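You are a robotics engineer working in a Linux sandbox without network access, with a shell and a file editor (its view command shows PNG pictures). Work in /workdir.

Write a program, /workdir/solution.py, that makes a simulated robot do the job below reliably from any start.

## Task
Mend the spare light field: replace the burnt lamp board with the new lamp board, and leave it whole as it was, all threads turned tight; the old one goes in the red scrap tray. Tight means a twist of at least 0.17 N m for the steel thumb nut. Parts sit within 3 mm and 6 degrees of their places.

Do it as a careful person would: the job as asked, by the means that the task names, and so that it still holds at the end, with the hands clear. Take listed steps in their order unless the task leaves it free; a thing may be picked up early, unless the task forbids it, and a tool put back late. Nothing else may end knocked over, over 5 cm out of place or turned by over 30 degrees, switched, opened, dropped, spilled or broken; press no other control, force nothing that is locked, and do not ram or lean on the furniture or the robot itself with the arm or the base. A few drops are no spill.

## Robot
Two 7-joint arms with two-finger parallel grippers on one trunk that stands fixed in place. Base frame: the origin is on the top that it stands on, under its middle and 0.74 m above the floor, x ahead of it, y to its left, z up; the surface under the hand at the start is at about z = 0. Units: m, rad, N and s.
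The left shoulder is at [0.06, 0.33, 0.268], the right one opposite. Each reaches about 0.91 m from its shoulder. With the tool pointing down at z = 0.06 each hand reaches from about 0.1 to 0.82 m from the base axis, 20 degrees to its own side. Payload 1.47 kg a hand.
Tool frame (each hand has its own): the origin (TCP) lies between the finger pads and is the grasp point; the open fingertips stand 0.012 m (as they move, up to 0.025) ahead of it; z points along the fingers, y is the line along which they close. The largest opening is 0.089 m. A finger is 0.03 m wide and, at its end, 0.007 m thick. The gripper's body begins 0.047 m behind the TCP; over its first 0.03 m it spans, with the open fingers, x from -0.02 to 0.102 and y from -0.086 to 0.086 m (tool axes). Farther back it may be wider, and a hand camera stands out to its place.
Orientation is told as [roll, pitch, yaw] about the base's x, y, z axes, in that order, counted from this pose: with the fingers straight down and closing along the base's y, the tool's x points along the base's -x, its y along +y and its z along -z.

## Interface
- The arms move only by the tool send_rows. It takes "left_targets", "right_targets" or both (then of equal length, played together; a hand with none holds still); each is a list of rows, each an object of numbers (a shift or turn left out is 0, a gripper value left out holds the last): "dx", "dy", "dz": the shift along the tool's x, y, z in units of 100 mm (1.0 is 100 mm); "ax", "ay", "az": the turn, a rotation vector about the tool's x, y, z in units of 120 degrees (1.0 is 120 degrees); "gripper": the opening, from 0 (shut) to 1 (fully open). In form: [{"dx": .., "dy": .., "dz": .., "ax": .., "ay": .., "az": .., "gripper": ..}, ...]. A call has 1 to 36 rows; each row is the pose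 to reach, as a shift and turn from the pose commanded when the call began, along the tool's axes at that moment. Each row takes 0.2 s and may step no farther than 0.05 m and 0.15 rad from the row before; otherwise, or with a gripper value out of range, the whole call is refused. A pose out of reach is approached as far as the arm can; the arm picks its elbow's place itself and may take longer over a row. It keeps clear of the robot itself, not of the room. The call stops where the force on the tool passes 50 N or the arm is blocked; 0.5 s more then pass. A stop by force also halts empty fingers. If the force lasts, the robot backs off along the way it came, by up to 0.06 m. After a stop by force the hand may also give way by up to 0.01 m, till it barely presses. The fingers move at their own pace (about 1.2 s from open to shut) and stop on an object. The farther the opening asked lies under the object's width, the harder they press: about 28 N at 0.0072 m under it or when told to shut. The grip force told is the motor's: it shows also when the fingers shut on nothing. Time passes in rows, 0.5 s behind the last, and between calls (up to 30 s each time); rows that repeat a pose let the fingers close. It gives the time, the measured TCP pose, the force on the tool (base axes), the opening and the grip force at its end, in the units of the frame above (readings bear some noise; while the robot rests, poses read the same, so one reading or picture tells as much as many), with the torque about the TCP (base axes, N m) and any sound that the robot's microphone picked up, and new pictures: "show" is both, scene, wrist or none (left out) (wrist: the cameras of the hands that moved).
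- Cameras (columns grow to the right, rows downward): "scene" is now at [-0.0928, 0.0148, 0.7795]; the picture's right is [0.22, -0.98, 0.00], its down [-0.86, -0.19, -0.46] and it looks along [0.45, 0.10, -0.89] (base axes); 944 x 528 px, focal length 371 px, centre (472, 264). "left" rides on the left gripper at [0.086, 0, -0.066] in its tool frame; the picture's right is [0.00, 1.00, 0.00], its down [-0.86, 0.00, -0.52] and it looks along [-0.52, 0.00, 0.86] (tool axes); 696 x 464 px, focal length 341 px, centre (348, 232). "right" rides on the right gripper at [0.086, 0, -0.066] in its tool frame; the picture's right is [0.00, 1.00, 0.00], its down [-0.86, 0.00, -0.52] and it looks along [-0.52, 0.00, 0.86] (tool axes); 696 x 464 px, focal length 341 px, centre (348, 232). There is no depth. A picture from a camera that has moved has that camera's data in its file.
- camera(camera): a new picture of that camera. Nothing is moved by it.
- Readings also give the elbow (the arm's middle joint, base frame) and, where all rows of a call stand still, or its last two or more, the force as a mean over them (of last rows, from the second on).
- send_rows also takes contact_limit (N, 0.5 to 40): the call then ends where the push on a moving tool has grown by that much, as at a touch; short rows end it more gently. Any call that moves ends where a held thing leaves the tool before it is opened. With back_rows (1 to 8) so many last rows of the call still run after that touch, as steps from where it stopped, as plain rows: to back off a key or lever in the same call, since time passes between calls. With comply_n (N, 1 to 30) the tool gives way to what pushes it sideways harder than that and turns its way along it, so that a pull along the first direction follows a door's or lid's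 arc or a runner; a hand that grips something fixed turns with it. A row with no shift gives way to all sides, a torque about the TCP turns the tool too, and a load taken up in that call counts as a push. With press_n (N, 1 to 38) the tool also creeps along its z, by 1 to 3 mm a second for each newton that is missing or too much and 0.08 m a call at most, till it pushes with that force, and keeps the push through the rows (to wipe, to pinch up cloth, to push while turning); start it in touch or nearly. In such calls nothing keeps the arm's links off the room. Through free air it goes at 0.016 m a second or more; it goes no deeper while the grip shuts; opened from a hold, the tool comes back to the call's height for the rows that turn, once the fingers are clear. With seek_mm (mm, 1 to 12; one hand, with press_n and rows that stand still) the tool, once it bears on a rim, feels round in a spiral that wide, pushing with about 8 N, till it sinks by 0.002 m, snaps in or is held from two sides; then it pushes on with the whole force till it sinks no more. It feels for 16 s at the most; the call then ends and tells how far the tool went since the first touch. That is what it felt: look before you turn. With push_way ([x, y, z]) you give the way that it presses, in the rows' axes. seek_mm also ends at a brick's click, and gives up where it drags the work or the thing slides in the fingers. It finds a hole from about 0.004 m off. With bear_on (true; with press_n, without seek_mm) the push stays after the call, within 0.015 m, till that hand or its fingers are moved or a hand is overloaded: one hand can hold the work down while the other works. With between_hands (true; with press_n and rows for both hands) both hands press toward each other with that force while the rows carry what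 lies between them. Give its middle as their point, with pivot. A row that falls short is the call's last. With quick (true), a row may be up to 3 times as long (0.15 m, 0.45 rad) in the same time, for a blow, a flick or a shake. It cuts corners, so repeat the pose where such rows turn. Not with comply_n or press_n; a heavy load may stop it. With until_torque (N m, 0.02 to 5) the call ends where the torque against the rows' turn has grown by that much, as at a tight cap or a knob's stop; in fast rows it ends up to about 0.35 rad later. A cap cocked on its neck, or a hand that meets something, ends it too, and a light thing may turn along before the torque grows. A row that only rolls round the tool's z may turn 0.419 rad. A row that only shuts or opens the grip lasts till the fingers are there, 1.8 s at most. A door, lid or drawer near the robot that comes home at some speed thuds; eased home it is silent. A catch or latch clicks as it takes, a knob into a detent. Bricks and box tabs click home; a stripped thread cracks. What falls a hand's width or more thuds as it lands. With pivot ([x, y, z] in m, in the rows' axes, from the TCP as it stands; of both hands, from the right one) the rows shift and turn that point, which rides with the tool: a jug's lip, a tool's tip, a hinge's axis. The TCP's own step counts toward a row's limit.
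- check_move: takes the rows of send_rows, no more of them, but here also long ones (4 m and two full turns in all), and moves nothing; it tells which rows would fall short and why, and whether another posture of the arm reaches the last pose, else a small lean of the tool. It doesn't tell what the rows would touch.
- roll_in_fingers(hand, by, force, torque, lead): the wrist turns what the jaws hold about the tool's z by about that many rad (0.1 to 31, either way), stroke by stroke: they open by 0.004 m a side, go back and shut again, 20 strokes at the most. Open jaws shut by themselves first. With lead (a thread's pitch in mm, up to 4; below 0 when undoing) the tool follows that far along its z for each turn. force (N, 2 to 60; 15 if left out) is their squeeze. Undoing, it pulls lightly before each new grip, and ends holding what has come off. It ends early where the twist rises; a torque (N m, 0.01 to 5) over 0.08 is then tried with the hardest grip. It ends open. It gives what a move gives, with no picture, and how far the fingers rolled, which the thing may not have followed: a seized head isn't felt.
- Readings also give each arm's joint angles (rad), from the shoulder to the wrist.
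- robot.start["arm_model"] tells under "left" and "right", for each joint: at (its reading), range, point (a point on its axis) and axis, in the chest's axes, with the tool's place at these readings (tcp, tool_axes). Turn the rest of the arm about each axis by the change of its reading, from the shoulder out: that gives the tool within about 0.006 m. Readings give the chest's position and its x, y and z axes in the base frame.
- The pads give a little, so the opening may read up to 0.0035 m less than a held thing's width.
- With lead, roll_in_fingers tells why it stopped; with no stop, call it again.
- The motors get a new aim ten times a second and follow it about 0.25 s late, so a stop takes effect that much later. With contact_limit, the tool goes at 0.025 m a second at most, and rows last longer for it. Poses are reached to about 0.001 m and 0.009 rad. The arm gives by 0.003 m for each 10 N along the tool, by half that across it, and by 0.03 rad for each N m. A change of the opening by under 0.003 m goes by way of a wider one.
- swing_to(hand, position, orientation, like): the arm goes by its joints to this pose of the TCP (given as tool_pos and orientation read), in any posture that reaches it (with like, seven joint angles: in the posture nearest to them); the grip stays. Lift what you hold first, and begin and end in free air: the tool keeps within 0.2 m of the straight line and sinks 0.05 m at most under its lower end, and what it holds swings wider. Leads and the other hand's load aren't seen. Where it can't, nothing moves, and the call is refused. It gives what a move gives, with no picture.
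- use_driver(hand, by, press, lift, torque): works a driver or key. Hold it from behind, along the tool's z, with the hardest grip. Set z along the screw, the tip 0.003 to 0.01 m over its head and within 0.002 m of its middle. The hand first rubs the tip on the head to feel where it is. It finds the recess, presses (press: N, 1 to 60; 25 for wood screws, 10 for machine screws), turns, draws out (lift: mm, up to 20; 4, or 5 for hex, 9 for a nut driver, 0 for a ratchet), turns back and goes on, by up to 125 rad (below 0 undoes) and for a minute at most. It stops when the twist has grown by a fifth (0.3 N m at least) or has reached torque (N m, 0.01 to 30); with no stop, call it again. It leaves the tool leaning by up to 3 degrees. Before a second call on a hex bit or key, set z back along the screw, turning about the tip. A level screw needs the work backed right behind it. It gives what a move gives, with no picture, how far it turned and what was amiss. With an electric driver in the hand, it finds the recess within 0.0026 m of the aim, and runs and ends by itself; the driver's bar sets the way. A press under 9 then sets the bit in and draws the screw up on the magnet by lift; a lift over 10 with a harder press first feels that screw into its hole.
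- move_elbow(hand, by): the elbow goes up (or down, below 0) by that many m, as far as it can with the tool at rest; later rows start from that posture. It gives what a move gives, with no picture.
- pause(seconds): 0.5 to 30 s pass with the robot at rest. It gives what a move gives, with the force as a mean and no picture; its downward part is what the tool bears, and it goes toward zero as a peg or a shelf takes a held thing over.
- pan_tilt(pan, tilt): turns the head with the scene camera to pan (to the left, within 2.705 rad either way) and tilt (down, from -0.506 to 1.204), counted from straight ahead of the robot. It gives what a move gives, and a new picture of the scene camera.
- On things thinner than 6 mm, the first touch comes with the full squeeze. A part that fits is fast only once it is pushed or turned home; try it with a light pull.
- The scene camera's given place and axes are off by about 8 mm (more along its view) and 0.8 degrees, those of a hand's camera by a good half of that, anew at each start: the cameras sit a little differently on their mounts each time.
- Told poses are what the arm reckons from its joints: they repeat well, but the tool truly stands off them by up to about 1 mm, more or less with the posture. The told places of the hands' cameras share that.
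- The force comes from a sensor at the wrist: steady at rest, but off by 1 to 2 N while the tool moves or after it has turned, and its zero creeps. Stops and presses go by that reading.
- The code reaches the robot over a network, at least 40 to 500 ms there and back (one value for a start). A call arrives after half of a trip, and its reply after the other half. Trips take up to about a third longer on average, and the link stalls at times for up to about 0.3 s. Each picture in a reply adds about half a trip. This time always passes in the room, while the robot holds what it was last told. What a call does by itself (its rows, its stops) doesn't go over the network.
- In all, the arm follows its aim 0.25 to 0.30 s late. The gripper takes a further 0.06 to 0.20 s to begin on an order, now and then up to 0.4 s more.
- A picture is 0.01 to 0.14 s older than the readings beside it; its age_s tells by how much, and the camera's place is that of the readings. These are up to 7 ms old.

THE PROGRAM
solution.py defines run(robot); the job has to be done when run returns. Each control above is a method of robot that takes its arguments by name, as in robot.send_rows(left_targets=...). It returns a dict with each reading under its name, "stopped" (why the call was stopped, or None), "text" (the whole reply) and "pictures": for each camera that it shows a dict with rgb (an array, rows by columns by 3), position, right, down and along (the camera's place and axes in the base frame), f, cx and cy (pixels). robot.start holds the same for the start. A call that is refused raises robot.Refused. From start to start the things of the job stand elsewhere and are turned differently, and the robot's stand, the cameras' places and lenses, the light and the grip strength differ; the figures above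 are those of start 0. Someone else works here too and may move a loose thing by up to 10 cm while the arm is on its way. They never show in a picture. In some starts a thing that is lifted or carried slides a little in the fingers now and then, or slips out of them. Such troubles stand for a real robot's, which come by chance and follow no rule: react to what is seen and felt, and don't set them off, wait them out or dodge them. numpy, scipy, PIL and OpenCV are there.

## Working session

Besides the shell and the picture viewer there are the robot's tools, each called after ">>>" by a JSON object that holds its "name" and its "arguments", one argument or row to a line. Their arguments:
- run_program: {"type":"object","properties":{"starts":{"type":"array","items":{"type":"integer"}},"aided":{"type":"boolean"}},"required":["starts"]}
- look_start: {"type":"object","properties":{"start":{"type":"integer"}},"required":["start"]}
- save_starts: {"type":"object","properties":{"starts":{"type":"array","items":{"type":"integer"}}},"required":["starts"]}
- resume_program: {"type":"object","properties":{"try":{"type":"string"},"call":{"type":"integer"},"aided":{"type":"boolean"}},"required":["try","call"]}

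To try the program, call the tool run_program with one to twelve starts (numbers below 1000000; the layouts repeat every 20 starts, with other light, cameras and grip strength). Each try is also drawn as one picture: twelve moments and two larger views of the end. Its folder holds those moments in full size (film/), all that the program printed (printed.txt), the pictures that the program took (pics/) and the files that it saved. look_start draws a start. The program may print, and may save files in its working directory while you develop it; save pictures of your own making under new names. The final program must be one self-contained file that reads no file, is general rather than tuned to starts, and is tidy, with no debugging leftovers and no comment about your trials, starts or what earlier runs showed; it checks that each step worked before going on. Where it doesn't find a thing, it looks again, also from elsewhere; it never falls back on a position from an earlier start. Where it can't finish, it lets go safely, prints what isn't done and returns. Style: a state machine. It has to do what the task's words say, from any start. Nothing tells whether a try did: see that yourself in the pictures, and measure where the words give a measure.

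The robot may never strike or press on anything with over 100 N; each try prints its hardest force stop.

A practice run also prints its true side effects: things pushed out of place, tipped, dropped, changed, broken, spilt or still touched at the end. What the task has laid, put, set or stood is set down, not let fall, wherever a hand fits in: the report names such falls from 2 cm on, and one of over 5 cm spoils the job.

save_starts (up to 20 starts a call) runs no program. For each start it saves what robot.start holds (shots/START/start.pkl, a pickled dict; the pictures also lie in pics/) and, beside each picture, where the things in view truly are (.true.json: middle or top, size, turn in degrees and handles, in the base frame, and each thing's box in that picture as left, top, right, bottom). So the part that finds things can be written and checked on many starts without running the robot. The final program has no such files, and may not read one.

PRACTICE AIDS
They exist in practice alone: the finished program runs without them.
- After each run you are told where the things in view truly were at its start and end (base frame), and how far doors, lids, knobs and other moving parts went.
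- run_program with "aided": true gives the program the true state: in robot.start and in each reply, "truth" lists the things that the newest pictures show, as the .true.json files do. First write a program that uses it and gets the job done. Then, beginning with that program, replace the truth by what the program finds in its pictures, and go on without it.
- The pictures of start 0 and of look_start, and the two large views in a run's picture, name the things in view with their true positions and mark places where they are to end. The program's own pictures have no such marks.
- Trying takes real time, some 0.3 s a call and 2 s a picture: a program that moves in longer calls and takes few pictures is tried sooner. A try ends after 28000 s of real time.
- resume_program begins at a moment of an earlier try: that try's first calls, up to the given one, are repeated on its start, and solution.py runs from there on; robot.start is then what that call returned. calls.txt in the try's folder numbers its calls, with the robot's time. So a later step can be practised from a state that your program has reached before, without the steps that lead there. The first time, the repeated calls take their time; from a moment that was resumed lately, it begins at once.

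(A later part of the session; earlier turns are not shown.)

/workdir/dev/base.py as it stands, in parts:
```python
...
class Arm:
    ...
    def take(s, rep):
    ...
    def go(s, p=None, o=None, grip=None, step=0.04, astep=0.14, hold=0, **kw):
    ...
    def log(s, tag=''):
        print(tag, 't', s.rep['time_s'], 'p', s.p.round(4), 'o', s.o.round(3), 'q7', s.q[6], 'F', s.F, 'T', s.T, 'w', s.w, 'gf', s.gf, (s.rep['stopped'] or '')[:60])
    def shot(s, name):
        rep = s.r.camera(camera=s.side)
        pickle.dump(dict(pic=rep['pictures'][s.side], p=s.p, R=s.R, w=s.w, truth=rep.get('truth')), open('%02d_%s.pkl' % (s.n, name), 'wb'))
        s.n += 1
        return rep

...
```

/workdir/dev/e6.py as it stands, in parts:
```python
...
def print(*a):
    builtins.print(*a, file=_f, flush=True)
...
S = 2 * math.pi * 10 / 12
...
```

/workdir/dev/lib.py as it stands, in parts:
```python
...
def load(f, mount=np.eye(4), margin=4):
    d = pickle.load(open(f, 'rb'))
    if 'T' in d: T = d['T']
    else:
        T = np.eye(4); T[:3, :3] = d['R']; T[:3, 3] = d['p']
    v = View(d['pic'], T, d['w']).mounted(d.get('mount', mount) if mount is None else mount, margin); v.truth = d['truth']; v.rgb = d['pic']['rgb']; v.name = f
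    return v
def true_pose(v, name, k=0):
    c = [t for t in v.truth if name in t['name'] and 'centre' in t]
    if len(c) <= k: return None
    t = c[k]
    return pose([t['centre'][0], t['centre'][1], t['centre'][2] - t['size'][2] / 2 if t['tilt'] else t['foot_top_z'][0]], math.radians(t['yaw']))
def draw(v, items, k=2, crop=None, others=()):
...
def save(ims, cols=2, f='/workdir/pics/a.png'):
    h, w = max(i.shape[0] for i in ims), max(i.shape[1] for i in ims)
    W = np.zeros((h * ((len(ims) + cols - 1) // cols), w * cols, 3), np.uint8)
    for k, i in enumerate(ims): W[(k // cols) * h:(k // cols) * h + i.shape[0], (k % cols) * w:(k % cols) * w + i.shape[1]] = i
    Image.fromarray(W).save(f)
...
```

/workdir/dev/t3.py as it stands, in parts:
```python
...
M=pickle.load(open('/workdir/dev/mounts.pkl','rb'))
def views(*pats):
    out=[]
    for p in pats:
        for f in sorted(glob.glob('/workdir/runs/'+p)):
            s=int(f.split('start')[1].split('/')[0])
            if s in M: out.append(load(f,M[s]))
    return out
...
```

View /workdir/pics/a.png

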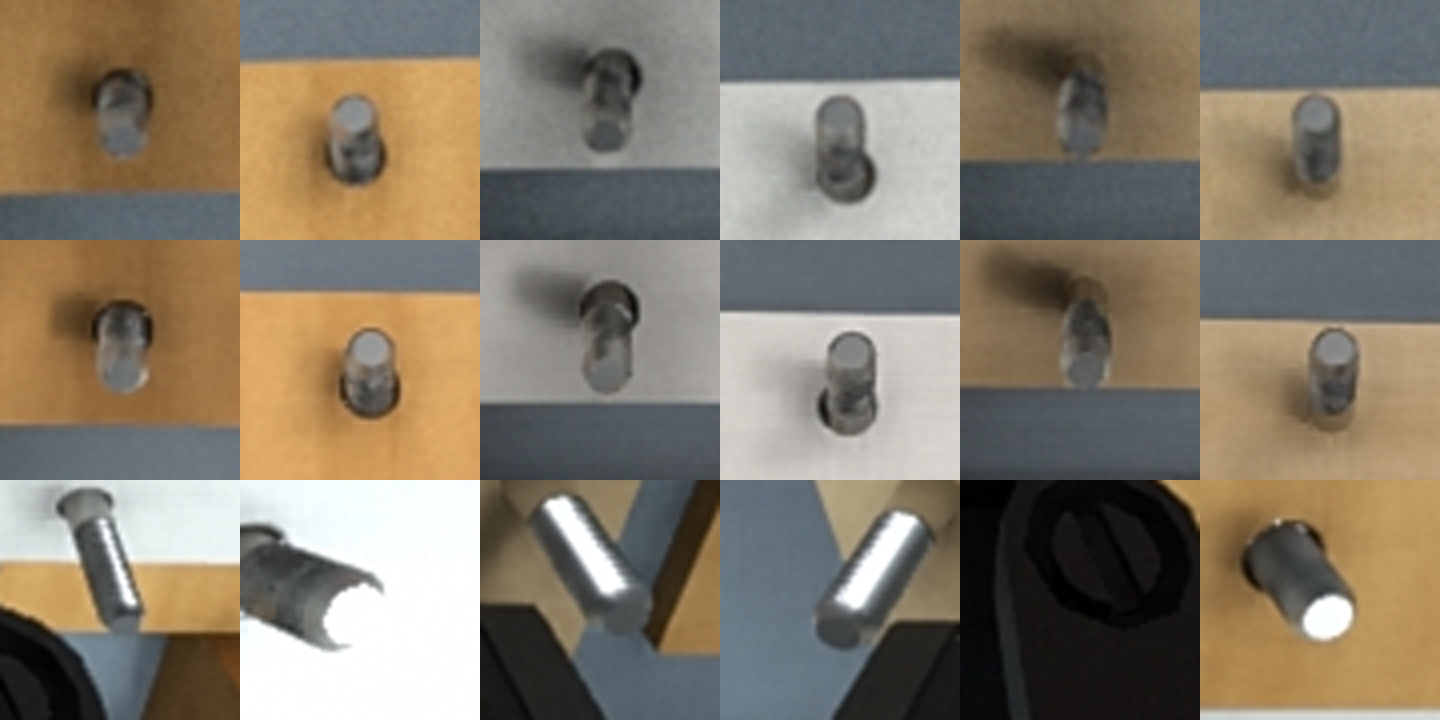

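```bash
cd /workdir; python - <<'E'
import re
g=open('src/10_geometry.py').read()
g=g.replace('''                [rectangle(80, 52, 32), rectangle(54, 43, 32), rectangle(80, 52, 4)],
''','''                [rectangle(80, 52, 32), rectangle(54, 43, 32)] + [circle(2, 53, 68 * s, 12) for s in SIDES]
                + [[(x, y, 42), (x, y, 52)] for x, y, _ in patch((68,), (3,), 0)],
''')
g=g.replace("rolls=(0, 0, 0, 0, math.pi, math.pi - 0.55))","rolls=(0, math.pi))").replace("rolls=(0, 0, math.pi / 2))","rolls=(0, math.pi / 2))")
open('src/10_geometry.py','w').write(g)
v=open('src/20_vision.py').read()
v=v.replace("KIT_BLUE = 0.10 ","KIT_BLUE = 0.06 ")
a=v.index("        pale = np.abs(cool)"); b=v.index("    @cached_property\n    def edge_distances")
v=v[:a]+'''        warm = cool < -0.085
        masks = {"wood": warm & (green > 0.56 * red) & (light > 0.25), "red": warm & (green < 0.56 * red),
                 "yellow": warm & (green > 0.7 * red), "blue": cool > 0.035, "pale": np.abs(cool) < 0.043,
                 "white": (np.abs(cool) < 0.03) & (light > 0.7), "dark": light < 0.75}
        return np.array([masks[colour] for colour in COLOURS])

'''+v[b:]
a=v.index("def fit(shape"); b=v.index("def fit_mount")
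v=v[:a]+'''def fit(shape, T, views, spread, others=(), pivot=ORIGIN, spans=(5, 3, 2, 2)):
    """Settle a pose on the edges in the views.

    spread tells how far it may be off along and about the axes of the pivot, a pose in the part's own frame.
    """
    before, after = T @ pivot, inv(pivot)
    x = np.zeros(6)
    for span in spans:
        targets = [edge_targets(view, shape, before @ from_vector(x) @ after, others, span) for view in views]

        def errors(v):
            moved = before @ from_vector(v) @ after
            return np.concatenate([(view.project(apply(moved, points)) * normals).sum(axis=1) - lines
                                   for view, (points, normals, lines) in zip(views, targets)])

        x = robust_solve(errors, x, np.asarray(spread, float), 1.2 * span if span > 2 else 1.5)
    return before @ from_vector(x) @ after


'''+v[b:]
a=v.index("def jitters"); b=v.index("class Relief")
v=v[:a]+'''def jitters(spread, count, rng, pivot):
    """Random small changes of pose about the pivot; the first is no change."""
    steps = rng.normal(size=(count, 6)) * spread
    steps[0] = 0
    poses = np.tile(np.eye(4), (count, 1, 1))
    poses[:, :3, :3], poses[:, :3, 3] = Rotation.from_rotvec(steps[:, 3:]).as_matrix(), steps[:, :3]
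    return pivot @ poses @ inv(pivot)


def climb(shape, poses, views, spread, rng, pivot=ORIGIN):
    """Improve each pose by ever smaller random steps, dropping the poorer ones on the way."""
    for scale in (1, 0.8, 0.6, 0.45, 0.35, 0.25, 0.18, 0.12):
        count = max(30, 1500 // len(poses))
        trials = poses[:, None] @ jitters(np.array(spread) * scale, count, rng, pivot)
        scores = likeness(shape, trials.reshape(-1, 4, 4), views, MM + 2 * spread[0] * scale).reshape(-1, count)
        poses = trials[np.arange(len(poses)), scores.argmax(axis=1)][np.argsort(-scores.max(axis=1))]
        poses = poses[:max(8, int(0.7 * len(poses)))]
    return poses


def ranked_fits(shape, poses, views, spread, others, pivot=ORIGIN):
    """Fit each pose; gives (pose, agreement) pairs, the best first."""
    fitted = [fit(shape, from_vector(to_vector(T)), views, spread, others, pivot) for T in poses]
    return sorted(((T, agreement(shape, T, views, others)) for T in fitted), key=lambda found: -found[1])


def refine(shape, T, views, spread, others=(), pivot=ORIGIN):
    """The pose within about the spread of T that agrees best with the views, and its agreement."""
    rng = np.random.default_rng(0)
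    poses = likeliest(shape, T @ jitters(spread, 4000, rng, pivot), views, 24, spread[0])
    poses = climb(shape, poses, views, np.array(spread) / 3, rng, pivot)
    return ranked_fits(shape, [T, *poses[:3]], views, spread, others, pivot)[0]


def calibrate(shape, T, views, others):
    """From views around a part that lies flat near T: its pose, and how the camera sits on its mount."""
    mount = ORIGIN
    for _ in range(2):
        seen = [refine(shape, T, [view.mounted(mount)], (0.005,) * 3 + (0.015, 0.015, 0.03))[0] for view in views]
        slopes = np.vstack([np.c_[np.eye(3)[:, :2], -view.camera[:3, :3]] for view in views])
        x = np.linalg.lstsq(slopes, np.concatenate([S[:3, 3] - T[:3, 3] for S in seen]), rcond=None)[0]
        T, mount = fit_mount(shape, shifted(T, (x[0], x[1], 0)), views, mount @ pose(x[2:]), others)
    return T, mount


'''+v[b:]
a=v.index("def strewn")
v=v[:a]+'''def strewn(shape, centre, half, roll, relief, count, rng):
    """Random poses within centre +- half that rest on the relief, rolled about x; half of them lean."""
    lean = rng.normal(size=(count, 3)) * [0.35, 0.35, 0] * (rng.random((count, 1)) < 0.5) * (relief is not None)
    angles = np.c_[np.full(count, roll), rng.uniform(-math.pi, math.pi, count)]
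    poses = np.tile(np.eye(4, dtype=np.float32), (count, 1, 1))
    poses[:, :3, :3] = Rotation.from_rotvec(lean).as_matrix() @ Rotation.from_euler("xz", angles).as_matrix()
    poses[:, :2, 3] = centre[:2] + rng.uniform(-1, 1, (count, 2)) * half
    if relief is not None:
        feet = np.vstack([shape.points[shape.few[:24]], shape.corners[shape.corners[:, 2] == 0][::2]])
        feet = feet.astype(np.float32) @ poses[:, :3, :3].transpose(0, 2, 1) + poses[:, None, :3, 3]
        poses[:, 2, 3] = (relief.under(feet) - feet[..., 2]).max(axis=1)
    return poses


def rests(shape, T, bodies):
    """Whether a part can lie so: on the table or a body, and sunk into neither."""
    points = apply(T, np.vstack([shape.corners, shape.points]))
    room = [points[:, 2].min()]
    for other, O in bodies:
        room += [other.distance(points, O).min(), shape.distance(apply(O, np.vstack([other.corners, other.points])), T).min()]
    twinned = any(np.allclose(other.half, shape.half) and norm(other.middle(O) - shape.middle(T)) < 0.01 for other, O in bodies)
    return -0.004 < min(room) < 0.005 and not twinned


def search(shape, views, centre, half, bodies, roll=0.0, level=None):
    """Look for a part within centre +- half, flat at a given level or else resting on the bodies.

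    Gives (pose, agreement) pairs, the best first.
    """
    rng = np.random.default_rng(0)
    count = int(np.clip(np.prod(half) * 2e6, 40000, 160000))
    poses = strewn(shape, centre, half, roll, Relief(bodies) if level is None else None, count, rng)
    step, turn = 0.001 + 0.07 * min(shape.half[0], 0.05), min(0.25, 0.005 / shape.half[0])
    spread = (step, step, step, turn, turn, turn)
    if level is not None:
        poses[:, 2, 3], spread = level, (step, step, 0, 0, 0, turn)
    poses = likeliest(shape, likeliest(shape, poses, views, 16000), views, 4000, 2.5 * step)
    poses = distinct(climb(shape, distinct(poses, 3 * step)[:160], views, spread, rng), step).astype(float)
    if level is not None:
        return ranked_fits(shape, poses[:4], views, FLAT, bodies)
    return [(T, score) for T, score in ranked_fits(shape, poses[:8], views, FREE, bodies) if rests(shape, T, bodies)]
'''
open('src/20_vision.py','w').write(v)
g=open('src/10_geometry.py').read()
g=g.replace("UP = np.array([0.0, 0.0, 1.0])\n","UP = np.array([0.0, 0.0, 1.0])\nORIGIN = np.eye(4)\n")
open('src/10_geometry.py','w').write(g)
E
cat > /tmp/t.py <<'E'
exec(open('/workdir/dev/t3.py').read())
def err(shape,T,G):
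    if T is None or G is None: return 'none'
    return '%s %.0f/%.0f'%(((shape.middle(T)-shape.middle(G))*1000).round(1), 0 if shape is NUT else math.degrees(wrap(yaw_of(T)-yaw_of(G),math.pi)), math.degrees(tilt_of(T)))
KB={0:.07,1:.051,2:.082,3:.058,5:.074,6:.083,7:.06,10:.05,14:.071}
def vv(p):
    vs=views(p)
    for v in vs: v.kit_blue=KB[int(v.name.split('start')[1].split('/')[0])]
    return vs
if __name__=='x' and len(sys.argv)>1:
 if 'c' in sys.argv[1]:
  for s in (1,2,3,5,6,7,10,14):
    vs=vv(f'006_start{s}/*cal.pkl'); G=true_pose(vs[0],'frame'); t=time.time()
    T,m=calibrate(FRAME,shifted(G,(.004,-.003,0))@pose(yaw=.02),vs,[])
    print(s,err(FRAME,T,G),to_vector(inv(M[s])@m)*1000,[round(agreement(FRAME,T,[v.mounted(m)]),2) for v in vs],round(time.time()-t,1))
 if 's' in sys.argv[1]:
  for s in (3,10):
    vs=vv(f'007_start{s}/*high.pkl'); K=true_pose(vs[1],'kit'); B=[(KIT,K),(TRAY,true_pose(vs[1],'red scrap')),(HOUSING,true_pose(vs[1],'housing'))]
    for shape,name in ((FRAME,'frame'),(PANE,'pane'),(NEW_BOARD,'new'),(BURNT_BOARD,'burnt'),(NUT,'nut'),(NUT,'nut'),(NUT,'nut'),(NEW_BOARD,'new'),(PANE,'pane'),(FRAME,'frame')):
      for roll in shape.rolls[::-1]:
        t=time.time(); f=search(shape,vs,K[:3,3],(0.2,0.38),B,roll); print(s,name,round(roll),[(err(shape,T,true_pose(vs[1],name)),round(float(q),2)) for T,q in f[:2]],round(time.time()-t,1))
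      if f and f[0][1]>0.5: B.append((shape,f[0][0]))
 if 'h' in sys.argv[1]:
  for shape,name,p in ((NUT,'nut','00[57]*/*nutheld*'),(FRAME,'frame','007*/1[01]*frame_held*'),(PANE,'pane','00[57]*/*pane_held*'),(NEW_BOARD,'new','006*/09*held*'),(BURNT_BOARD,'burnt','005*/*burnt_held*')):
    for v in vv(p):
        G=min([g for g in (true_pose(v,name,k) for k in range(2)) if g is not None],key=lambda g:gap(g,v.tool)); T0=shifted(G,(.001,.001,.006)); t=time.time()
        T,q=refine(shape,T0,[v],(.003,.001,.005,.05,.1,.02),(),inv(T0)@v.tool@pose((0,0,.018)))
        print(v.name[14:],err(shape,T,G),round(q,2),round(time.time()-t,1))
E
cp /tmp/t.py dev/t4.py; python dev/t4.py ch & python dev/t4.py s > /tmp/s.txt; wait; cat /tmp/s.txt
```

```text
1 [-0.6  0.   0. ] -1/0 [ 0.    0.    0.    0.02 -0.03 -0.02] [np.float64(0.82), np.float64(0.85), np.float64(0.75), np.float64(0.82), np.float64(0.81)] 5.7
2 [-0.7 -0.6 -0. ] -0/0 [ 0.03 -0.    0.02 -0.05 -0.18 -0.02] [np.float64(0.84), np.float64(0.82), np.float64(0.81), np.float64(0.85), np.float64(0.83)] 5.0
3 [ 0.3  0.9 -0. ] 0/0 [-0.05  0.02 -0.    0.17  0.25 -0.1 ] [np.float64(0.79), np.float64(0.79), np.float64(0.71), np.float64(0.73), np.float64(0.74)] 6.1
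5 [ 0.8 -0.4 -0. ] 0/0 [-0.02 -0.01  0.01 -0.05  0.13 -0.03] [np.float64(0.78), np.float64(0.71), np.float64(0.74), np.float64(0.75), np.float64(0.78)] 5.0
6 [-1.   0.5  0. ] -0/0 [-0.02 -0.   -0.    0.    0.1  -0.02] [np.float64(0.8), np.float64(0.83), np.float64(0.79), np.float64(0.77), np.float64(0.8)] 4.6
7 [-0.5  0.6 -0. ] -0/0 [-0.   -0.    0.   -0.02  0.01 -0.11] [np.float64(0.79), np.float64(0.79), np.float64(0.71), np.float64(0.72), np.float64(0.75)] 4.9
10 [-0.5  0.2 -0. ] -0/0 [ 0.01 -0.02  0.01 -0.15 -0.05 -0.02] [np.float64(0.82), np.float64(0.85), np.float64(0.79), np.float64(0.79), np.float64(0.8)] 5.5
14 [ 0.2 -0.  -0. ] -0/0 [ 0.    0.    0.    0.01 -0.   -0.07] [np.float64(0.77), np.float64(0.8), np.float64(0.76), np.float64(0.73), np.float64(0.74)] 5.1
005_start0/08_nutheld.pkl [-0.   8.8 -7.2] 0/6 0.66 0.2
005_start0/11_nutheld.pkl [ 0.4  5.7 -4.1] 0/4 0.71 0.2
007_start10/00_nutheld.pkl [-0.6 -0.6  0.8] 0/1 0.76 0.2
007_start10/01_nutheld.pkl [-0.7  9.2 -6.9] 0/5 0.68 0.4
007_start10/02_nutheld.pkl [-0.2  9.  -7.4] 0/6 0.71 0.3
007_start10/03_nutheld.pkl [-0.3  9.  -6.8] 0/7 0.68 0.4
007_start3/00_nutheld.pkl [-0.4 -1.1  1.3] 0/1 0.79 0.5
007_start3/01_nutheld.pkl [ 0.8  9.7 -7.8] 0/6 0.77 0.4
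007_start3/02_nutheld.pkl [ 0.6 11.  -9.2] 0/7 0.68 0.4
007_start3/03_nutheld.pkl [ 0.3  8.  -6.2] 0/4 0.71 0.2
007_start10/10_frame_held.pkl [-1.3  0.1 -0.3] -0/1 0.82 0.3
007_start10/11_frame_held.pkl [-1.8  0.9  0.3] -0/1 0.85 0.3
007_start3/10_frame_held.pkl [-0.9  1.3 -0.7] 0/0 0.79 0.3
007_start3/11_frame_held.pkl [-0.8  0.6 -0.6] 0/0 0.79 0.5
005_start0/22_pane_held.pkl [1.  1.  0.5] 0/1 0.72 0.5
005_start0/23_pane_held2.pkl [ 0.2 -0.3 -0.7] 0/1 0.65 0.6
007_start10/20_pane_held.pkl [-0.6  0.1  0.4] -0/0 0.67 0.5
007_start10/21_pane_held.pkl [0.4 0.2 0.2] -0/2 0.75 0.5
007_start3/20_pane_held.pkl [ 2.8 -1.8  2.4] 0/1 0.56 0.5
007_start3/21_pane_held.pkl [ 0.4  0.6 -0.6] -0/0 0.74 0.3
006_start1/09_held.pkl [-1.3  0.2  0.1] -1/0 0.82 0.5
006_start10/09_held.pkl [-0.4  0.4 -0.5] -0/0 0.85 0.4
006_start14/09_held.pkl [ 0.7 -0.1  0. ] -0/9 0.69 0.3
006_start2/09_held.pkl [ 1.3 -0.7  1.7] -0/4 0.83 0.6
006_start3/09_held.pkl [0.8 1.7 0.1] 0/1 0.8 0.4
006_start5/09_held.pkl [ 1.  -0.9  0.8] 0/1 0.77 0.3
006_start6/09_held.pkl [-0.6  0.5 -0. ] -0/6 0.72 0.3
006_start7/09_held.pkl [-0.7 -0.4 -0.2] -1/0 0.61 0.3
005_start0/28_burnt_held.pkl [ 0.6  1.9 -0.3] 1/0 0.81 0.5
3 frame 0 [('[-0.4 -3.1  4. ] 1/1', 0.75), ('[-0.3 -3.1  4. ] 1/1', 0.75)] 3.4
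3 pane 0 [('[1.4 3.3 5.4] 0/1', 0.71), ('[1.4 3.2 5.4] 0/1', 0.71)] 3.0
3 new 3 [('[-142.9  -88.4   18.2] -74/179', 0.82), ('[-142.9  -88.4   18.2] -74/178', 0.81)] 3.9
3 new 0 [('[-1.5 -0.   2.9] -0/3', 0.65)] 3.3
3 burnt 3 [('[ 7.1  7.6 10.2] 1/179', 0.82), ('[ 7.1  7.6 10.2] 1/178', 0.81)] 3.0
3 burnt 0 [('[ 1.5 -1.   3.1] 0/3', 0.68), ('[ 7.4  0.9 24.4] -0/5', 0.67)] 3.1
3 nut 2 [('[-100.2  133.5   36.6] 0/82', 0.81), ('[-158.2  283.8   20.9] 0/112', 0.72)] 2.4
3 nut 0 [('[-116.7  121.5   20.1] 0/82', 0.82), ('[-93.3  99.1  28.8] 0/6', 0.74)] 1.9
3 nut 2 [('[-158.2  283.8   20.9] 0/112', 0.72), ('[-128.2  105.9   40.1] 0/77', 0.72)] 2.4
3 nut 0 [('[-93.3  99.1  28.8] 0/6', 0.74), ('[60.8  0.8  5.4] 0/6', 0.71)] 2.3
3 nut 2 [('[-93.7 117.1  53.8] 0/98', 0.83), ('[-158.2  283.8   20.9] 0/112', 0.72)] 2.5
3 nut 0 [('[60.8  0.8  5.4] 0/6', 0.71), ('[2.5 0.4 8.1] 0/16', 0.71)] 2.1
3 new 3 [('[-142.2 -103.3   33.6] -74/168', 0.82), ('[-136.7  -91.    43.6] -75/167', 0.78)] 2.9
3 new 0 [] 3.4
3 pane 0 [] 3.1
3 frame 0 [] 3.6
10 frame 0 [('[ 0.3 -0.7  0.5] -0/0', 0.89), ('[ 0.3 -0.7  0.5] -0/0', 0.89)] 3.4
10 pane 0 [('[-1.1 -0.1  0.9] -0/0', 0.9), ('[-1.1 -0.1  0.9] -0/0', 0.9)] 3.1
10 new 3 [('[-151.7 -230.8   13.4] -67/168', 0.8), ('[-145.  -224.9   14.3] -68/177', 0.7)] 2.5
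10 new 0 [('[ 0.6 -0.3 -0.9] -0/1', 0.83), ('[ 0.6 -0.3 -1. ] -0/1', 0.83)] 2.1
10 burnt 3 [('[ 0.3 -3.8  5.4] -0/168', 0.8), ('[ 2.3 -4.1 -1.1] -1/175', 0.68)] 1.7
10 burnt 0 [('[-0.2 -0.4  1.9] -0/1', 0.79), ('[213.7 -14.7  26.7] 29/69', 0.64)] 1.7
10 nut 2 [('[107.7 -41.2   2.5] 0/71', 0.9), ('[107.3 -37.    3.7] 0/71', 0.89)] 1.3
10 nut 0 [('[-0.1 -2.4  0.4] 0/14', 0.92), ('[-0.3 -2.7 -1.2] 0/12', 0.92)] 1.1
10 nut 2 [('[107.7 -41.2   2.5] 0/71', 0.9), ('[107.3 -37.    3.7] 0/71', 0.89)] 1.3
10 nut 0 [('[59.8 -0.3 -0.4] 0/1', 0.89), ('[59.9 -0.5 -1.4] 0/1', 0.89)] 1.1
10 nut 2 [('[107.7 -41.2   2.5] 0/71', 0.9), ('[107.3 -37.    3.7] 0/71', 0.89)] 1.3
10 nut 0 [('[-0.7  0.1 10.7] 0/13', 0.85), ('[-0.8  0.2 11.3] 0/12', 0.84)] 1.4
10 new 3 [('[-148.2 -233.9   29.4] -67/176', 0.72), ('[-152.1 -252.5    6.7] 24/164', 0.67)] 2.1
10 new 0 [] 2.0
10 pane 0 [] 1.3
10 frame 0 [] 1.4
```

```bash
cd /workdir; cat > /tmp/t.py <<'E'
import sys; sys.argv=sys.argv[:1]
exec(open('/workdir/dev/t4.py').read())
ims=[]
for v in vv('00[57]*/*nutheld*')[:8:2]:
    G=min([g for g in (true_pose(v,'nut',k) for k in range(2)) if g is not None],key=lambda g:gap(g,v.tool)); T0=shifted(G,(.001,.001,.006))
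    T,q=refine(NUT,T0,[v],(.003,.001,.005,.05,.1,.02),(),inv(T0)@v.tool@pose((0,0,.018)))
    G=fit(NUT,G,[v],(.001,.001,.001,.02,.02,.02)); print(q,agreement(NUT,G,[v]))
    ims+=[draw(v,[(NUT,T)],4,(290,255,405,370)),draw(v,[(NUT,G)],4,(290,255,405,370))]
save(ims,4)
E
python /tmp/t.py
```

```text
0.6614980531991856 0.7043378152032501
0.7597899296453002 0.7508775091205969
0.7115904007522721 0.7373139732426782
0.7930070929444052 0.7453214640005987
```

View /workdir/pics/a.png

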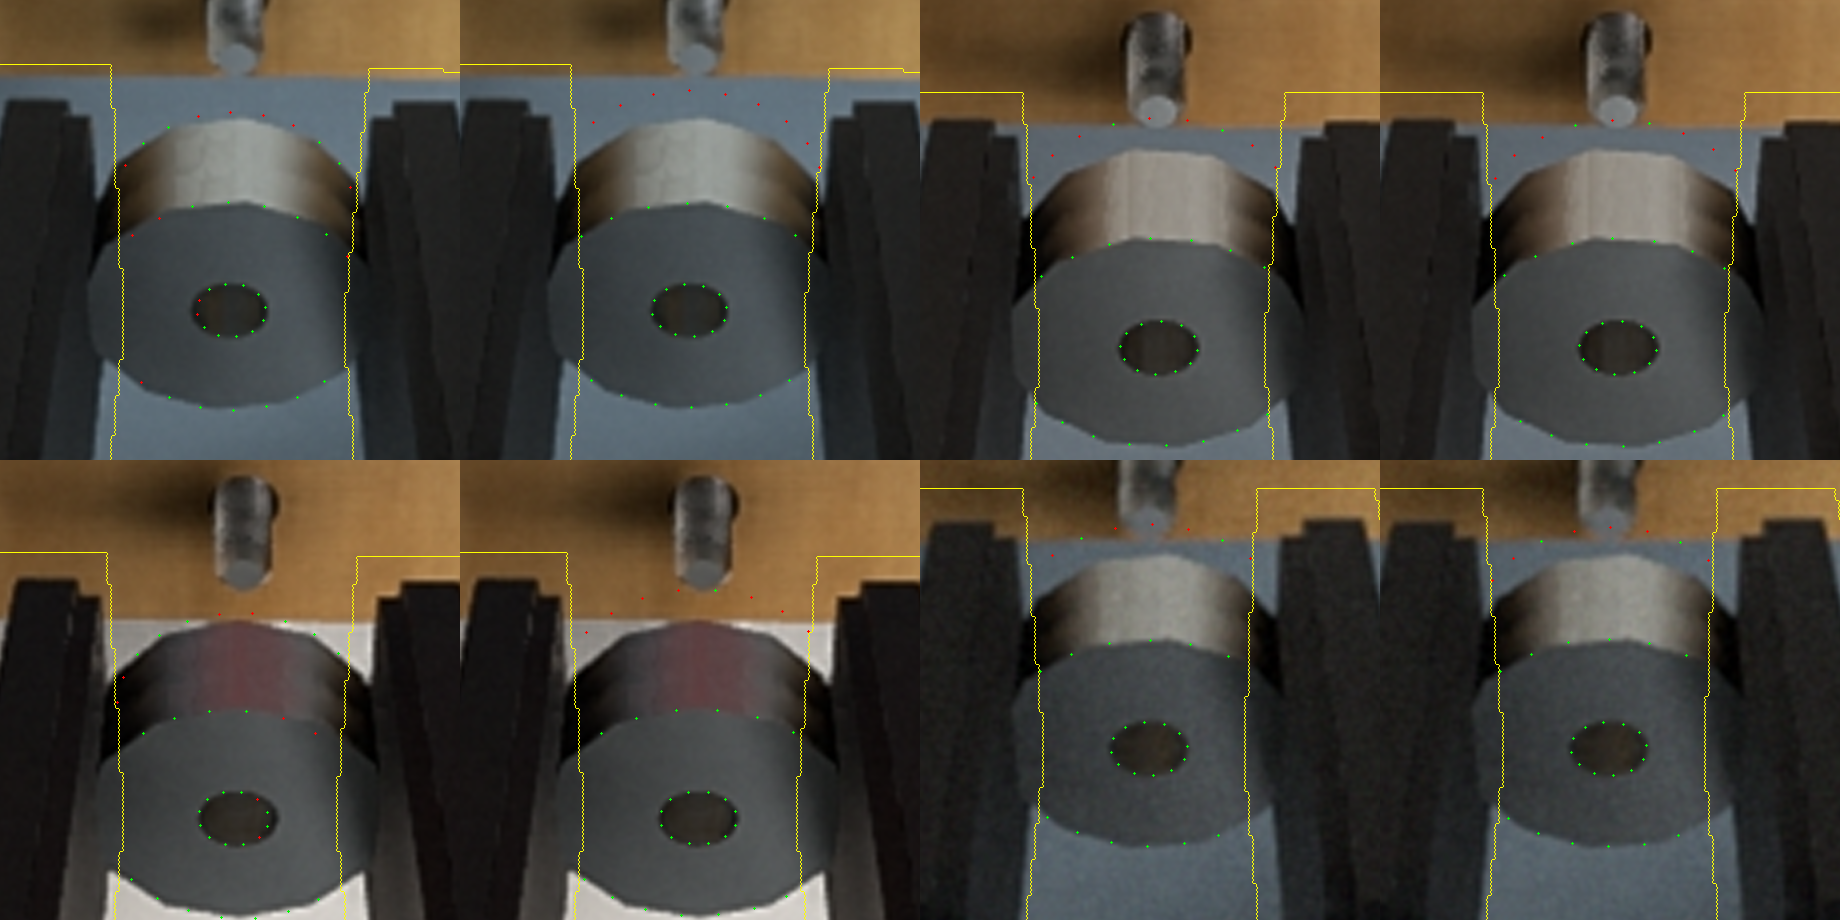

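```bash
cd /workdir; grep -n camera runs/007_start3/calls.txt | head -3 | cut -c1-150; cat > dev/e7.py <<'E'

H = math.pi / 2
def run(robot):
    L, R = Arm(robot, 'left'), Arm(robot, 'right')
    L.go([0.33, 0.05, 0.2], [0, 0, H])
    for rows in ([dict(dx=1.0)], [dict(dx=1.0), dict(dx=9.0)], [dict(az=1.0), dict(az=2.0)], [dict(dy=3.0, dz=0.5)]):
        r = robot.check_move(left_targets=rows); print({k: v for k, v in r.items() if k not in ('truth', 'pictures')})
    L.go([0.33, 0.02, 0.15], [0, 1.5, H]); L.log('side')
    R.take(robot.swing_to(hand='right', position=[0.33, -0.375, 0.36], orientation=[0, 0, math.pi - 0.17], like=[-0.17, -0.55, 0, 2.1, 0, 1.55, 0])); print(R.q, R.rep['right_elbow'], R.rep['time_s'])
    R.take(robot.swing_to(hand='right', position=[0.33, 0.02, 0.30], orientation=[0, 0.54, H], like=[0.9, -0.2, 0, 2.1, 0, 1.55, 2.0])); print(R.q, R.rep['right_elbow'])
    R.shot('side')
    L.go([0.33, 0.02, 0.2], [0, 1.9, H]); L.log('side')
    R.shot('side')
E
cat dev/base.py dev/e7.py > solution.py
```

```text
19:19 78.7 s camera
26:26 90.6 s camera
46:46 171.0 s camera
```

>>> {"name": "resume_program", "arguments": {
  "try": "007_start3",
  "call": 18,
  "aided": true
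}}

```text
start 3: the program ran to its end; ended at 95 s after 11 calls; force stops 0; side effects: frame nut is still touched; picture: runs/008_start3/film.png
truly, at the start (base frame, m): light field housing middle [0.238, 0.045, 0.036], turned -90.0 degrees; new lamp board middle [0.388, 0.141, 0.018], turned 165.0 degrees; opal pane middle [0.238, 0.045, 0.049], turned -90.0 degrees; wooden field frame middle [0.238, 0.045, 0.054], turned -90.0 degrees; steel thumb nut middle [0.238, 0.113, 0.057], turned -90.0 degrees; steel thumb nut middle [0.238, -0.023, 0.057], turned -90.0 degrees; scrap tray top [0.225, -0.155, 0.013], turned 90.0 degrees; light field leaflet middle [0.565, 0.053, 0.133], turned -89.0 degrees; red scrap tray middle [0.225, -0.155, 0.02], turned -90.0 degrees; repair kit board middle [0.3, 0.045, 0.005], turned -90.0 degrees
truly, at the end (base frame, m): light field housing middle [0.238, 0.045, 0.036], turned -90.0 degrees; new lamp board middle [0.388, 0.141, 0.018], turned 165.0 degrees; opal pane middle [0.238, 0.045, 0.049], turned -90.0 degrees; wooden field frame middle [0.238, 0.045, 0.054], turned -90.0 degrees; steel thumb nut middle [0.329, 0.002, 0.207], turned 39.0 degrees; steel thumb nut middle [0.238, -0.023, 0.057], turned -90.0 degrees; scrap tray top [0.225, -0.155, 0.013], turned 90.0 degrees; repair kit board middle [0.3, 0.045, 0.005], turned -90.0 degrees; light field leaflet middle [0.565, 0.053, 0.133], turned -89.0 degrees; red scrap tray middle [0.225, -0.155, 0.02], turned -90.0 degrees
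{'stopped': None, 'text': 'every row is in reach', 'every row is in reach': ''}
{'stopped': None, 'text': 'left hand would fall short: row 2 (row 2: the arm is stretched; short by 0.535 m and 0.0 rad; no clear posture reaches the last pose from here)', 'left hand would fall short': 'row 2 (row 2: the arm is stretched; short by 0.535 m and 0.0 rad; no clear posture reaches the last pose from here)'}
{'stopped': None, 'text': 'left hand would fall short: row 2 (row 2: joint 2, 7 at its end (1 is at the shoulder); short by 0.001 m and 0.82 rad; another posture of the arm reaches the last pose)', 'left hand would fall short': 'row 2 (row 2: joint 2, 7 at its end (1 is at the shoulder); short by 0.001 m and 0.82 rad; another posture of the arm reaches the last pose)'}
{'stopped': None, 'text': 'every row is in reach', 'every row is in reach': ''}
side t 84.3 p [0.3303 0.0199 0.1498] o [0.061 1.498 1.625] q7 -2.916 F [ 1.8  3.5 -1.4] T [-0.17 -0.01 -0.23] w 0.023 gf 28.1 
[-0.267, -0.684, 0.065, 2.25, 0.042, 1.58, -0.045] [-0.0789, -0.2888, 0.528] 88.5
[1.025, 0.271, 0.049, 1.496, -0.269, 1.852, 2.635] [0.125, -0.219, 0.5359]
side t 94.4 p [0.3297 0.0204 0.1992] o [-3.138  1.246 -1.566] q7 -3.012 F [ 1.4  3.6 -1.7] T [ 0.   -0.12 -0.16] w 0.023 gf 27.9
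```

```bash
cd /workdir; cat > /tmp/t.py <<'E'
exec(open('/workdir/dev/lib.py').read())
ims=[]
for f in sorted(glob.glob('runs/008_start3/*side.pkl')):
    v=load(f); n=[t for t in v.truth if 'nut' in t['name'] and t['centre'][2]>0.1][0]; q=v.project(np.array(n['centre'])).astype(int); print(n,q,v.f,apply(inv(v.camera),n['centre']))
    ims.append(cv2.resize(v.rgb[q[1]-60:q[1]+60,q[0]-60:q[0]+60],None,fx=6,fy=6,interpolation=cv2.INTER_CUBIC))
save(ims,2)
E
python /tmp/t.py
```

```text
{'name': 'steel thumb nut', 'centre': [0.33, 0.0, 0.149], 'size': [0.025, 0.025, 0.014], 'yaw': -11.0, 'tilt': 86, 'foot_top_z': [0.132, 0.166]} [348 257] 340.8 [0.   0.02 0.25]
{'name': 'steel thumb nut', 'centre': [0.329, 0.002, 0.207], 'size': [0.025, 0.025, 0.014], 'yaw': 39.0, 'tilt': 109, 'foot_top_z': [0.189, 0.224]} [350 269] 340.8 [0.   0.02 0.19]
```

View /workdir/pics/a.png

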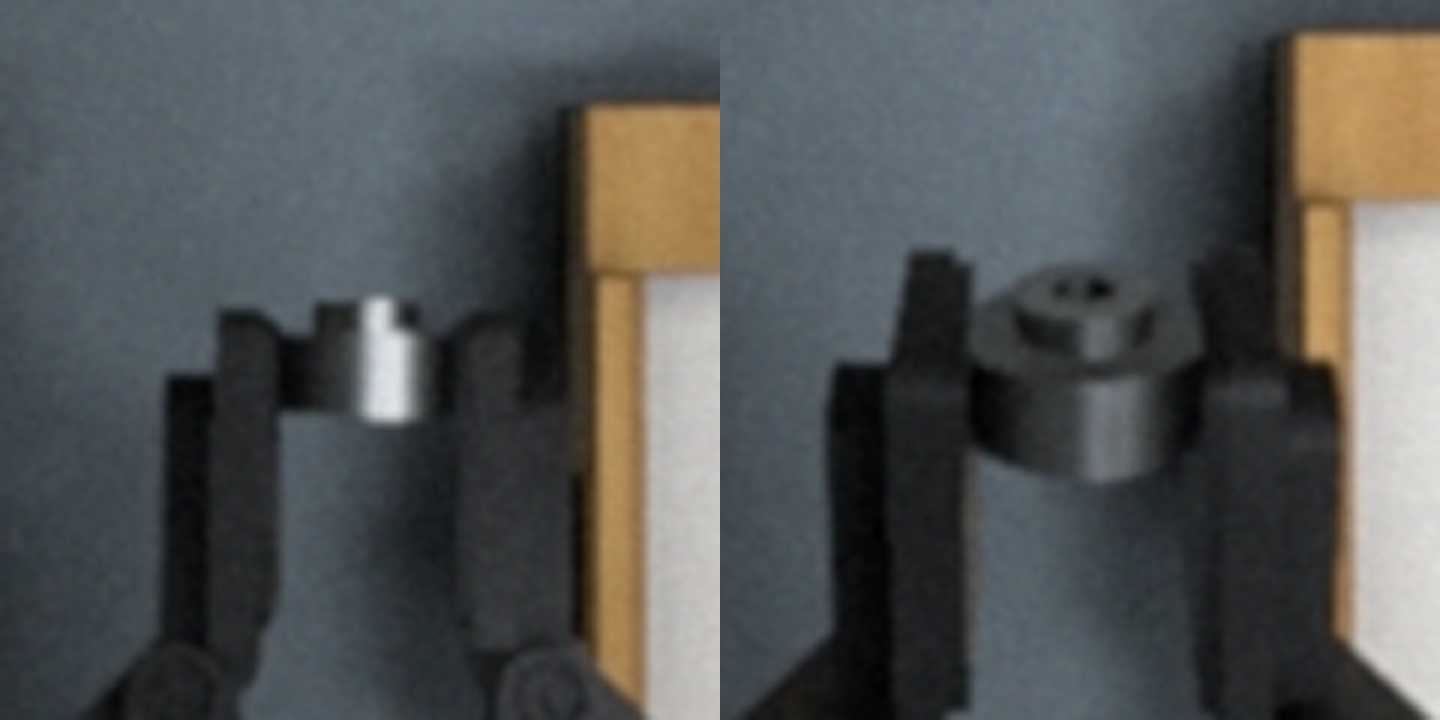

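```bash
cd /workdir
python - <<'E'
g=open('src/10_geometry.py').read()
a=g.index("NUT = Shape"); b=g.index("NEW_BOARD =")
g=g[:a]+'''NUT = Shape([cylinder(6.8, 0, 4), cylinder(12.3, 4, 14)],
            [circle(12.3, 4), circle(12.3, 14), circle(6.8, 0, corners=12)] + [circle(3.25, z, corners=12) for z in (0, 14)],
            {"pale": circle(9.5, 4, corners=12) + circle(7.7, 14, corners=12)}, rolls=(0, math.pi / 2, math.pi))
'''+g[b:]
g=g.replace("pale=patch((10, 35), (0, 22), 0)","pale=patch((0, 12, 24, 38), (0, 12, 25), 0)")
open('src/10_geometry.py','w').write(g)
v=open('src/20_vision.py').read()
a=v.index("    @cached_property\n    def edge_distances"); b=v.index("def match_edges")
v=v[:a]+'''    @cached_property
    def edge_distances(self):
        """For each of eight directions, every pixel's distance to the nearest edge that runs that way."""
        level = cv2.GaussianBlur(np.log(self.image + 35), (0, 0), 0.6) * 1000
        dx, dy = cv2.Sobel(level, cv2.CV_32F, 1, 0), cv2.Sobel(level, cv2.CV_32F, 0, 1)
        channel = (dx * dx + dy * dy).argmax(axis=2)[..., None]
        dx, dy = (np.take_along_axis(d, channel, axis=2)[..., 0] for d in (dx, dy))
        edges = (cv2.Canny(dx.astype(np.int16), dy.astype(np.int16), 130, 240, L2gradient=True) > 0) & self.clear
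        course = np.arctan2(dx, -dy)
        return np.array([cv2.distanceTransform(
            np.uint8(~(edges & (np.abs(wrap(course - k * math.pi / 8, math.pi)) < 0.4))), cv2.DIST_L2, 3)
            for k in range(8)]).clip(0, 1000)

    @cached_property
    def faintest(self):
        """The least contrast that counts as an edge, given the picture's grain."""
        grain = norm(np.diff(self.image, axis=1), axis=2) / (norm(self.image[:, 1:], axis=2) + 60)
        return max(0.017, 3.5 * np.median(grain))

    def edges_near(self, pixels, normals, span):
        """Offset along each normal to the likeliest edge within span pixels; NaN where there is none."""
        steps = np.arange(-span - 1, span + 1.01, 0.5)
        line = pixels[:, None] + steps[None, :, None] * normals[:, None]
        left, middle, right = (cv2.remap(self.image, np.float32(line + side * normals[:, None, ::-1] * [1, -1]), None,
                                         cv2.INTER_CUBIC, borderMode=cv2.BORDER_REPLICATE) for side in (-1, 0, 1))
        profile = (left + middle + right) / 3
        slope = norm(profile[:, 2:] - profile[:, :-2], axis=2)
        before, here, after = slope[:, :-2], slope[:, 1:-1], slope[:, 2:]
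        offsets = steps[2:-2] + 0.25 * (before - after) / np.minimum(before - 2 * here + after, -1e-6)
        contrast = here / (norm(profile[:, 2:-2], axis=2) + 60)
        aligned = norm(right - left, axis=2)[:, 2:-2] < here
        peak = (here >= before) & (here > after) & (contrast > self.faintest) & aligned
        merit = peak * np.sqrt(np.minimum(contrast, 0.1)) * np.exp(-(steps[2:-2] / span) ** 2)
        best = merit.argmax(axis=1)
        return np.where(peak.any(axis=1), offsets[np.arange(len(best)), best], np.nan)


'''+v[b:]
v=v.replace('''"blue": cool > 0.035, "pale": np.abs(cool) < 0.043,
                 "white": (np.abs(cool) < 0.03) & (light > 0.7), "dark": light < 0.75}''','''"blue": cool > 0.035, "dark": light < 0.75,
                 "white": (np.abs(cool) < 0.03) & (light > 0.7),
                 "pale": (np.abs(cool) < 0.043) & (self.edge_distances.min(axis=0) > 1.5)}''')
open('src/20_vision.py','w').write(v)
t=open('dev/t4.py').read()
t=t.replace("[round(agreement(FRAME,T,[v.mounted(m)]),2) for v in vs]","np.array([agreement(FRAME,T,[v.mounted(m)]) for v in vs])").replace("for s in (1,2,3,5,6,7,10,14):\n    vs=vv(f'006","for s in (3,5):\n    vs=vv(f'006")
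open('dev/t4.py','w').write(t)
E
python dev/t4.py ch & python dev/t4.py s > /tmp/s.txt; wait; cat /tmp/s.txt
```

```text
3 [ 0.3  0.9 -0. ] 0/0 [-0.05 -0.01 -0.01 -0.04  0.26 -0.08] [0.78 0.76 0.68 0.71 0.7 ] 5.1
5 [ 0.8 -0.4 -0. ] 0/0 [ 0.06 -0.02  0.02 -0.12 -0.31 -0.04] [0.77 0.69 0.72 0.72 0.73] 5.6
005_start0/08_nutheld.pkl [ 0.3 -0.1  0.1] 0/0 0.87 0.6
005_start0/11_nutheld.pkl [ 0.6  1.  -0.3] 0/1 0.89 0.4
007_start10/00_nutheld.pkl [-0.7 -0.1  0.3] 0/0 0.91 0.4
007_start10/01_nutheld.pkl [-0.6  0.3  0.4] 0/1 0.75 0.5
007_start10/02_nutheld.pkl [-0.3  0.4 -0.5] 0/0 0.91 0.4
007_start10/03_nutheld.pkl [-0.1 -0.3  0.7] 0/1 0.82 0.4
007_start3/00_nutheld.pkl [-0.3  0.   0.4] 0/1 0.8 0.5
007_start3/01_nutheld.pkl [ 0.6  0.9 -0.2] 0/1 0.78 0.4
007_start3/02_nutheld.pkl [ 0.1  0.8 -0.4] 0/0 0.89 0.4
007_start3/03_nutheld.pkl [ 0.   1.4 -0.5] 0/0 0.74 0.4
007_start10/10_frame_held.pkl [-1.3  0.1 -0.3] -0/1 0.81 0.5
007_start10/11_frame_held.pkl [-1.8  0.9  0.3] -0/1 0.84 0.5
007_start3/10_frame_held.pkl [-1.   1.3 -0.7] 0/0 0.76 0.5
007_start3/11_frame_held.pkl [-0.8  0.5 -0.6] 0/0 0.77 0.5
005_start0/22_pane_held.pkl [1.  1.  0.5] 0/1 0.71 0.5
005_start0/23_pane_held2.pkl [ 0.2 -0.3 -0.7] 0/1 0.66 0.3
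007_start10/20_pane_held.pkl [-0.6  0.1  0.4] -0/0 0.66 0.5
007_start10/21_pane_held.pkl [0.5 0.1 0.4] -0/2 0.72 0.3
007_start3/20_pane_held.pkl [ 2.2 -1.   1.6] 0/1 0.52 0.3
007_start3/21_pane_held.pkl [ 0.4  0.6 -0.6] -0/0 0.74 0.5
006_start1/09_held.pkl [-1.3  0.2  0.1] -1/0 0.8 0.5
006_start10/09_held.pkl [-0.4  0.4 -0.5] -0/0 0.82 0.6
006_start14/09_held.pkl [ 0.7 -0.1  0. ] -0/9 0.66 0.4
006_start2/09_held.pkl [ 1.2 -0.7  1.8] -0/4 0.78 0.4
006_start3/09_held.pkl [0.8 1.7 0.1] 0/1 0.76 0.3
006_start5/09_held.pkl [ 1.  -0.9  0.8] 0/1 0.7 0.3
006_start6/09_held.pkl [-0.6  0.5 -0. ] -0/6 0.67 0.3
006_start7/09_held.pkl [-0.7 -0.4 -0.2] -1/0 0.61 0.6
005_start0/28_burnt_held.pkl [ 0.6  1.9 -0.3] 1/0 0.76 0.4
3 frame 0 [('[-0.4 -3.1  4. ] 1/1', 0.73), ('[-0.3 -3.1  4. ] 1/1', 0.73)] 2.7
3 pane 0 [('[1.5 3.1 5.3] 0/1', 0.69), ('[1.5 3.2 5.3] 0/1', 0.69)] 2.5
3 new 3 [('[ -30.9 -238.2   10.5] 14/165', 0.66), ('[ -31.4 -239.4    7.4] 14/162', 0.66)] 2.9
3 new 0 [('[-1.5 -0.2  3.6] 0/2', 0.58)] 3.5
3 burnt 3 [('[ 119.1 -142.2    2.5] 89/165', 0.66), ('[ 118.6 -143.4   -0.6] 89/162', 0.66)] 3.5
3 burnt 0 [('[ 1.5 -1.   3. ] 0/3', 0.63), ('[ 7.4  1.1 24.1] -0/4', 0.57)] 3.4
3 nut 3 [('[111.4 177.1   1.1] 0/109', 0.36), ('[143.5   2.7   2.4] 0/112', 0.29)] 2.9
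3 nut 2 [('[60.7 -0.1  6.3] 0/17', 0.67), ('[61.5  0.8  6.1] 0/169', 0.46)] 2.4
3 nut 0 [('[60.5  1.5  4. ] 0/6', 0.67), ('[61.4 -0.1  5.4] 0/15', 0.66)] 1.2
3 nut 3 [('[111.4 177.1   1.1] 0/109', 0.36), ('[143.5   2.7   2.4] 0/112', 0.29)] 1.3
3 nut 2 [('[142.7 -14.1   1. ] 0/66', 0.38), ('[113.6 185.3  -6.3] 0/78', 0.37)] 1.3
3 nut 0 [('[-93.2  99.1  30.4] 0/10', 0.63), ('[56.7  4.5 19.6] 0/5', 0.62)] 1.3
3 nut 3 [('[111.4 177.1   1.1] 0/109', 0.36), ('[143.5   2.7   2.4] 0/112', 0.29)] 1.3
3 nut 2 [('[142.7 -14.1   1. ] 0/66', 0.38), ('[113.6 185.3  -6.3] 0/78', 0.37)] 1.4
3 nut 0 [('[58.4  3.1 16. ] 0/6', 0.67), ('[56.7  4.5 19.6] 0/5', 0.62)] 1.3
3 new 3 [('[ -30.9 -238.2   10.5] 14/165', 0.66), ('[ -31.4 -239.4    7.4] 14/162', 0.66)] 2.0
3 new 0 [('[-142.   -96.5   36.5] -76/12', 0.53)] 2.1
3 pane 0 [('[ 2.  12.1 19.6] 0/3', 0.46)] 1.5
3 frame 0 [('[ 4.3 -8.  15.4] 2/5', 0.6)] 1.5
10 frame 0 [('[ 0.2 -0.6  0.4] -0/0', 0.88), ('[ 0.3 -0.7  0.5] -0/0', 0.88)] 1.5
10 pane 0 [('[-1.1 -0.2  0.9] -0/0', 0.89), ('[-1.1 -0.1  0.9] -0/0', 0.88)] 1.3
10 new 3 [('[ -35.2 -373.4   -1. ] 22/168', 0.65), ('[ -35.3 -371.8   -0.8] 22/177', 0.59)] 2.0
10 new 0 [('[ 0.6 -0.3 -0.9] -0/1', 0.77), ('[ 0.6 -0.3 -1. ] -0/1', 0.77)] 2.1
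10 burnt 3 [('[ 116.8 -146.4   -9. ] 89/168', 0.65), ('[ 116.7 -144.8   -8.8] 89/177', 0.59)] 1.8
10 burnt 0 [('[-0.2 -0.4  1.8] -0/1', 0.73)] 1.9
10 nut 3 [('[-0.2 -1.8  2.5] 0/166', 0.72), ('[106.6  -9.3   6.7] 0/113', 0.56)] 1.2
10 nut 2 [('[-0.2 -1.7  3. ] 0/166', 0.73), ('[107.8 -41.9   1.9] 0/71', 0.57)] 1.2
10 nut 0 [('[-0.1 -1.6  2.7] 0/12', 0.92), ('[-0.  -1.6  3.1] 0/13', 0.92)] 1.3
10 nut 3 [('[107.  -26.5   5.9] 0/113', 0.57), ('[106.6  -9.3   6.7] 0/113', 0.56)] 1.3
10 nut 2 [('[107.8 -41.9   1.9] 0/71', 0.57), ('[108.5 -44.1   0.1] 0/71', 0.54)] 1.2
10 nut 0 [('[59.   0.3  1.8] 0/1', 0.88), ('[60.1 -1.  -2.8] 0/4', 0.87)] 1.2
10 nut 3 [('[107.  -26.5   5.9] 0/113', 0.57), ('[106.6  -9.3   6.7] 0/113', 0.56)] 1.3
10 nut 2 [('[107.8 -41.9   1.9] 0/71', 0.57), ('[108.5 -44.1   0.1] 0/71', 0.54)] 1.2
10 nut 0 [('[56.5  2.5 11.9] 0/1', 0.82)] 1.2
10 new 3 [('[ -35.2 -373.4   -1. ] 22/168', 0.65), ('[ -35.3 -371.8   -0.8] 22/177', 0.59)] 2.1
10 new 0 [] 2.0
10 pane 0 [] 1.3
10 frame 0 [] 1.4
```

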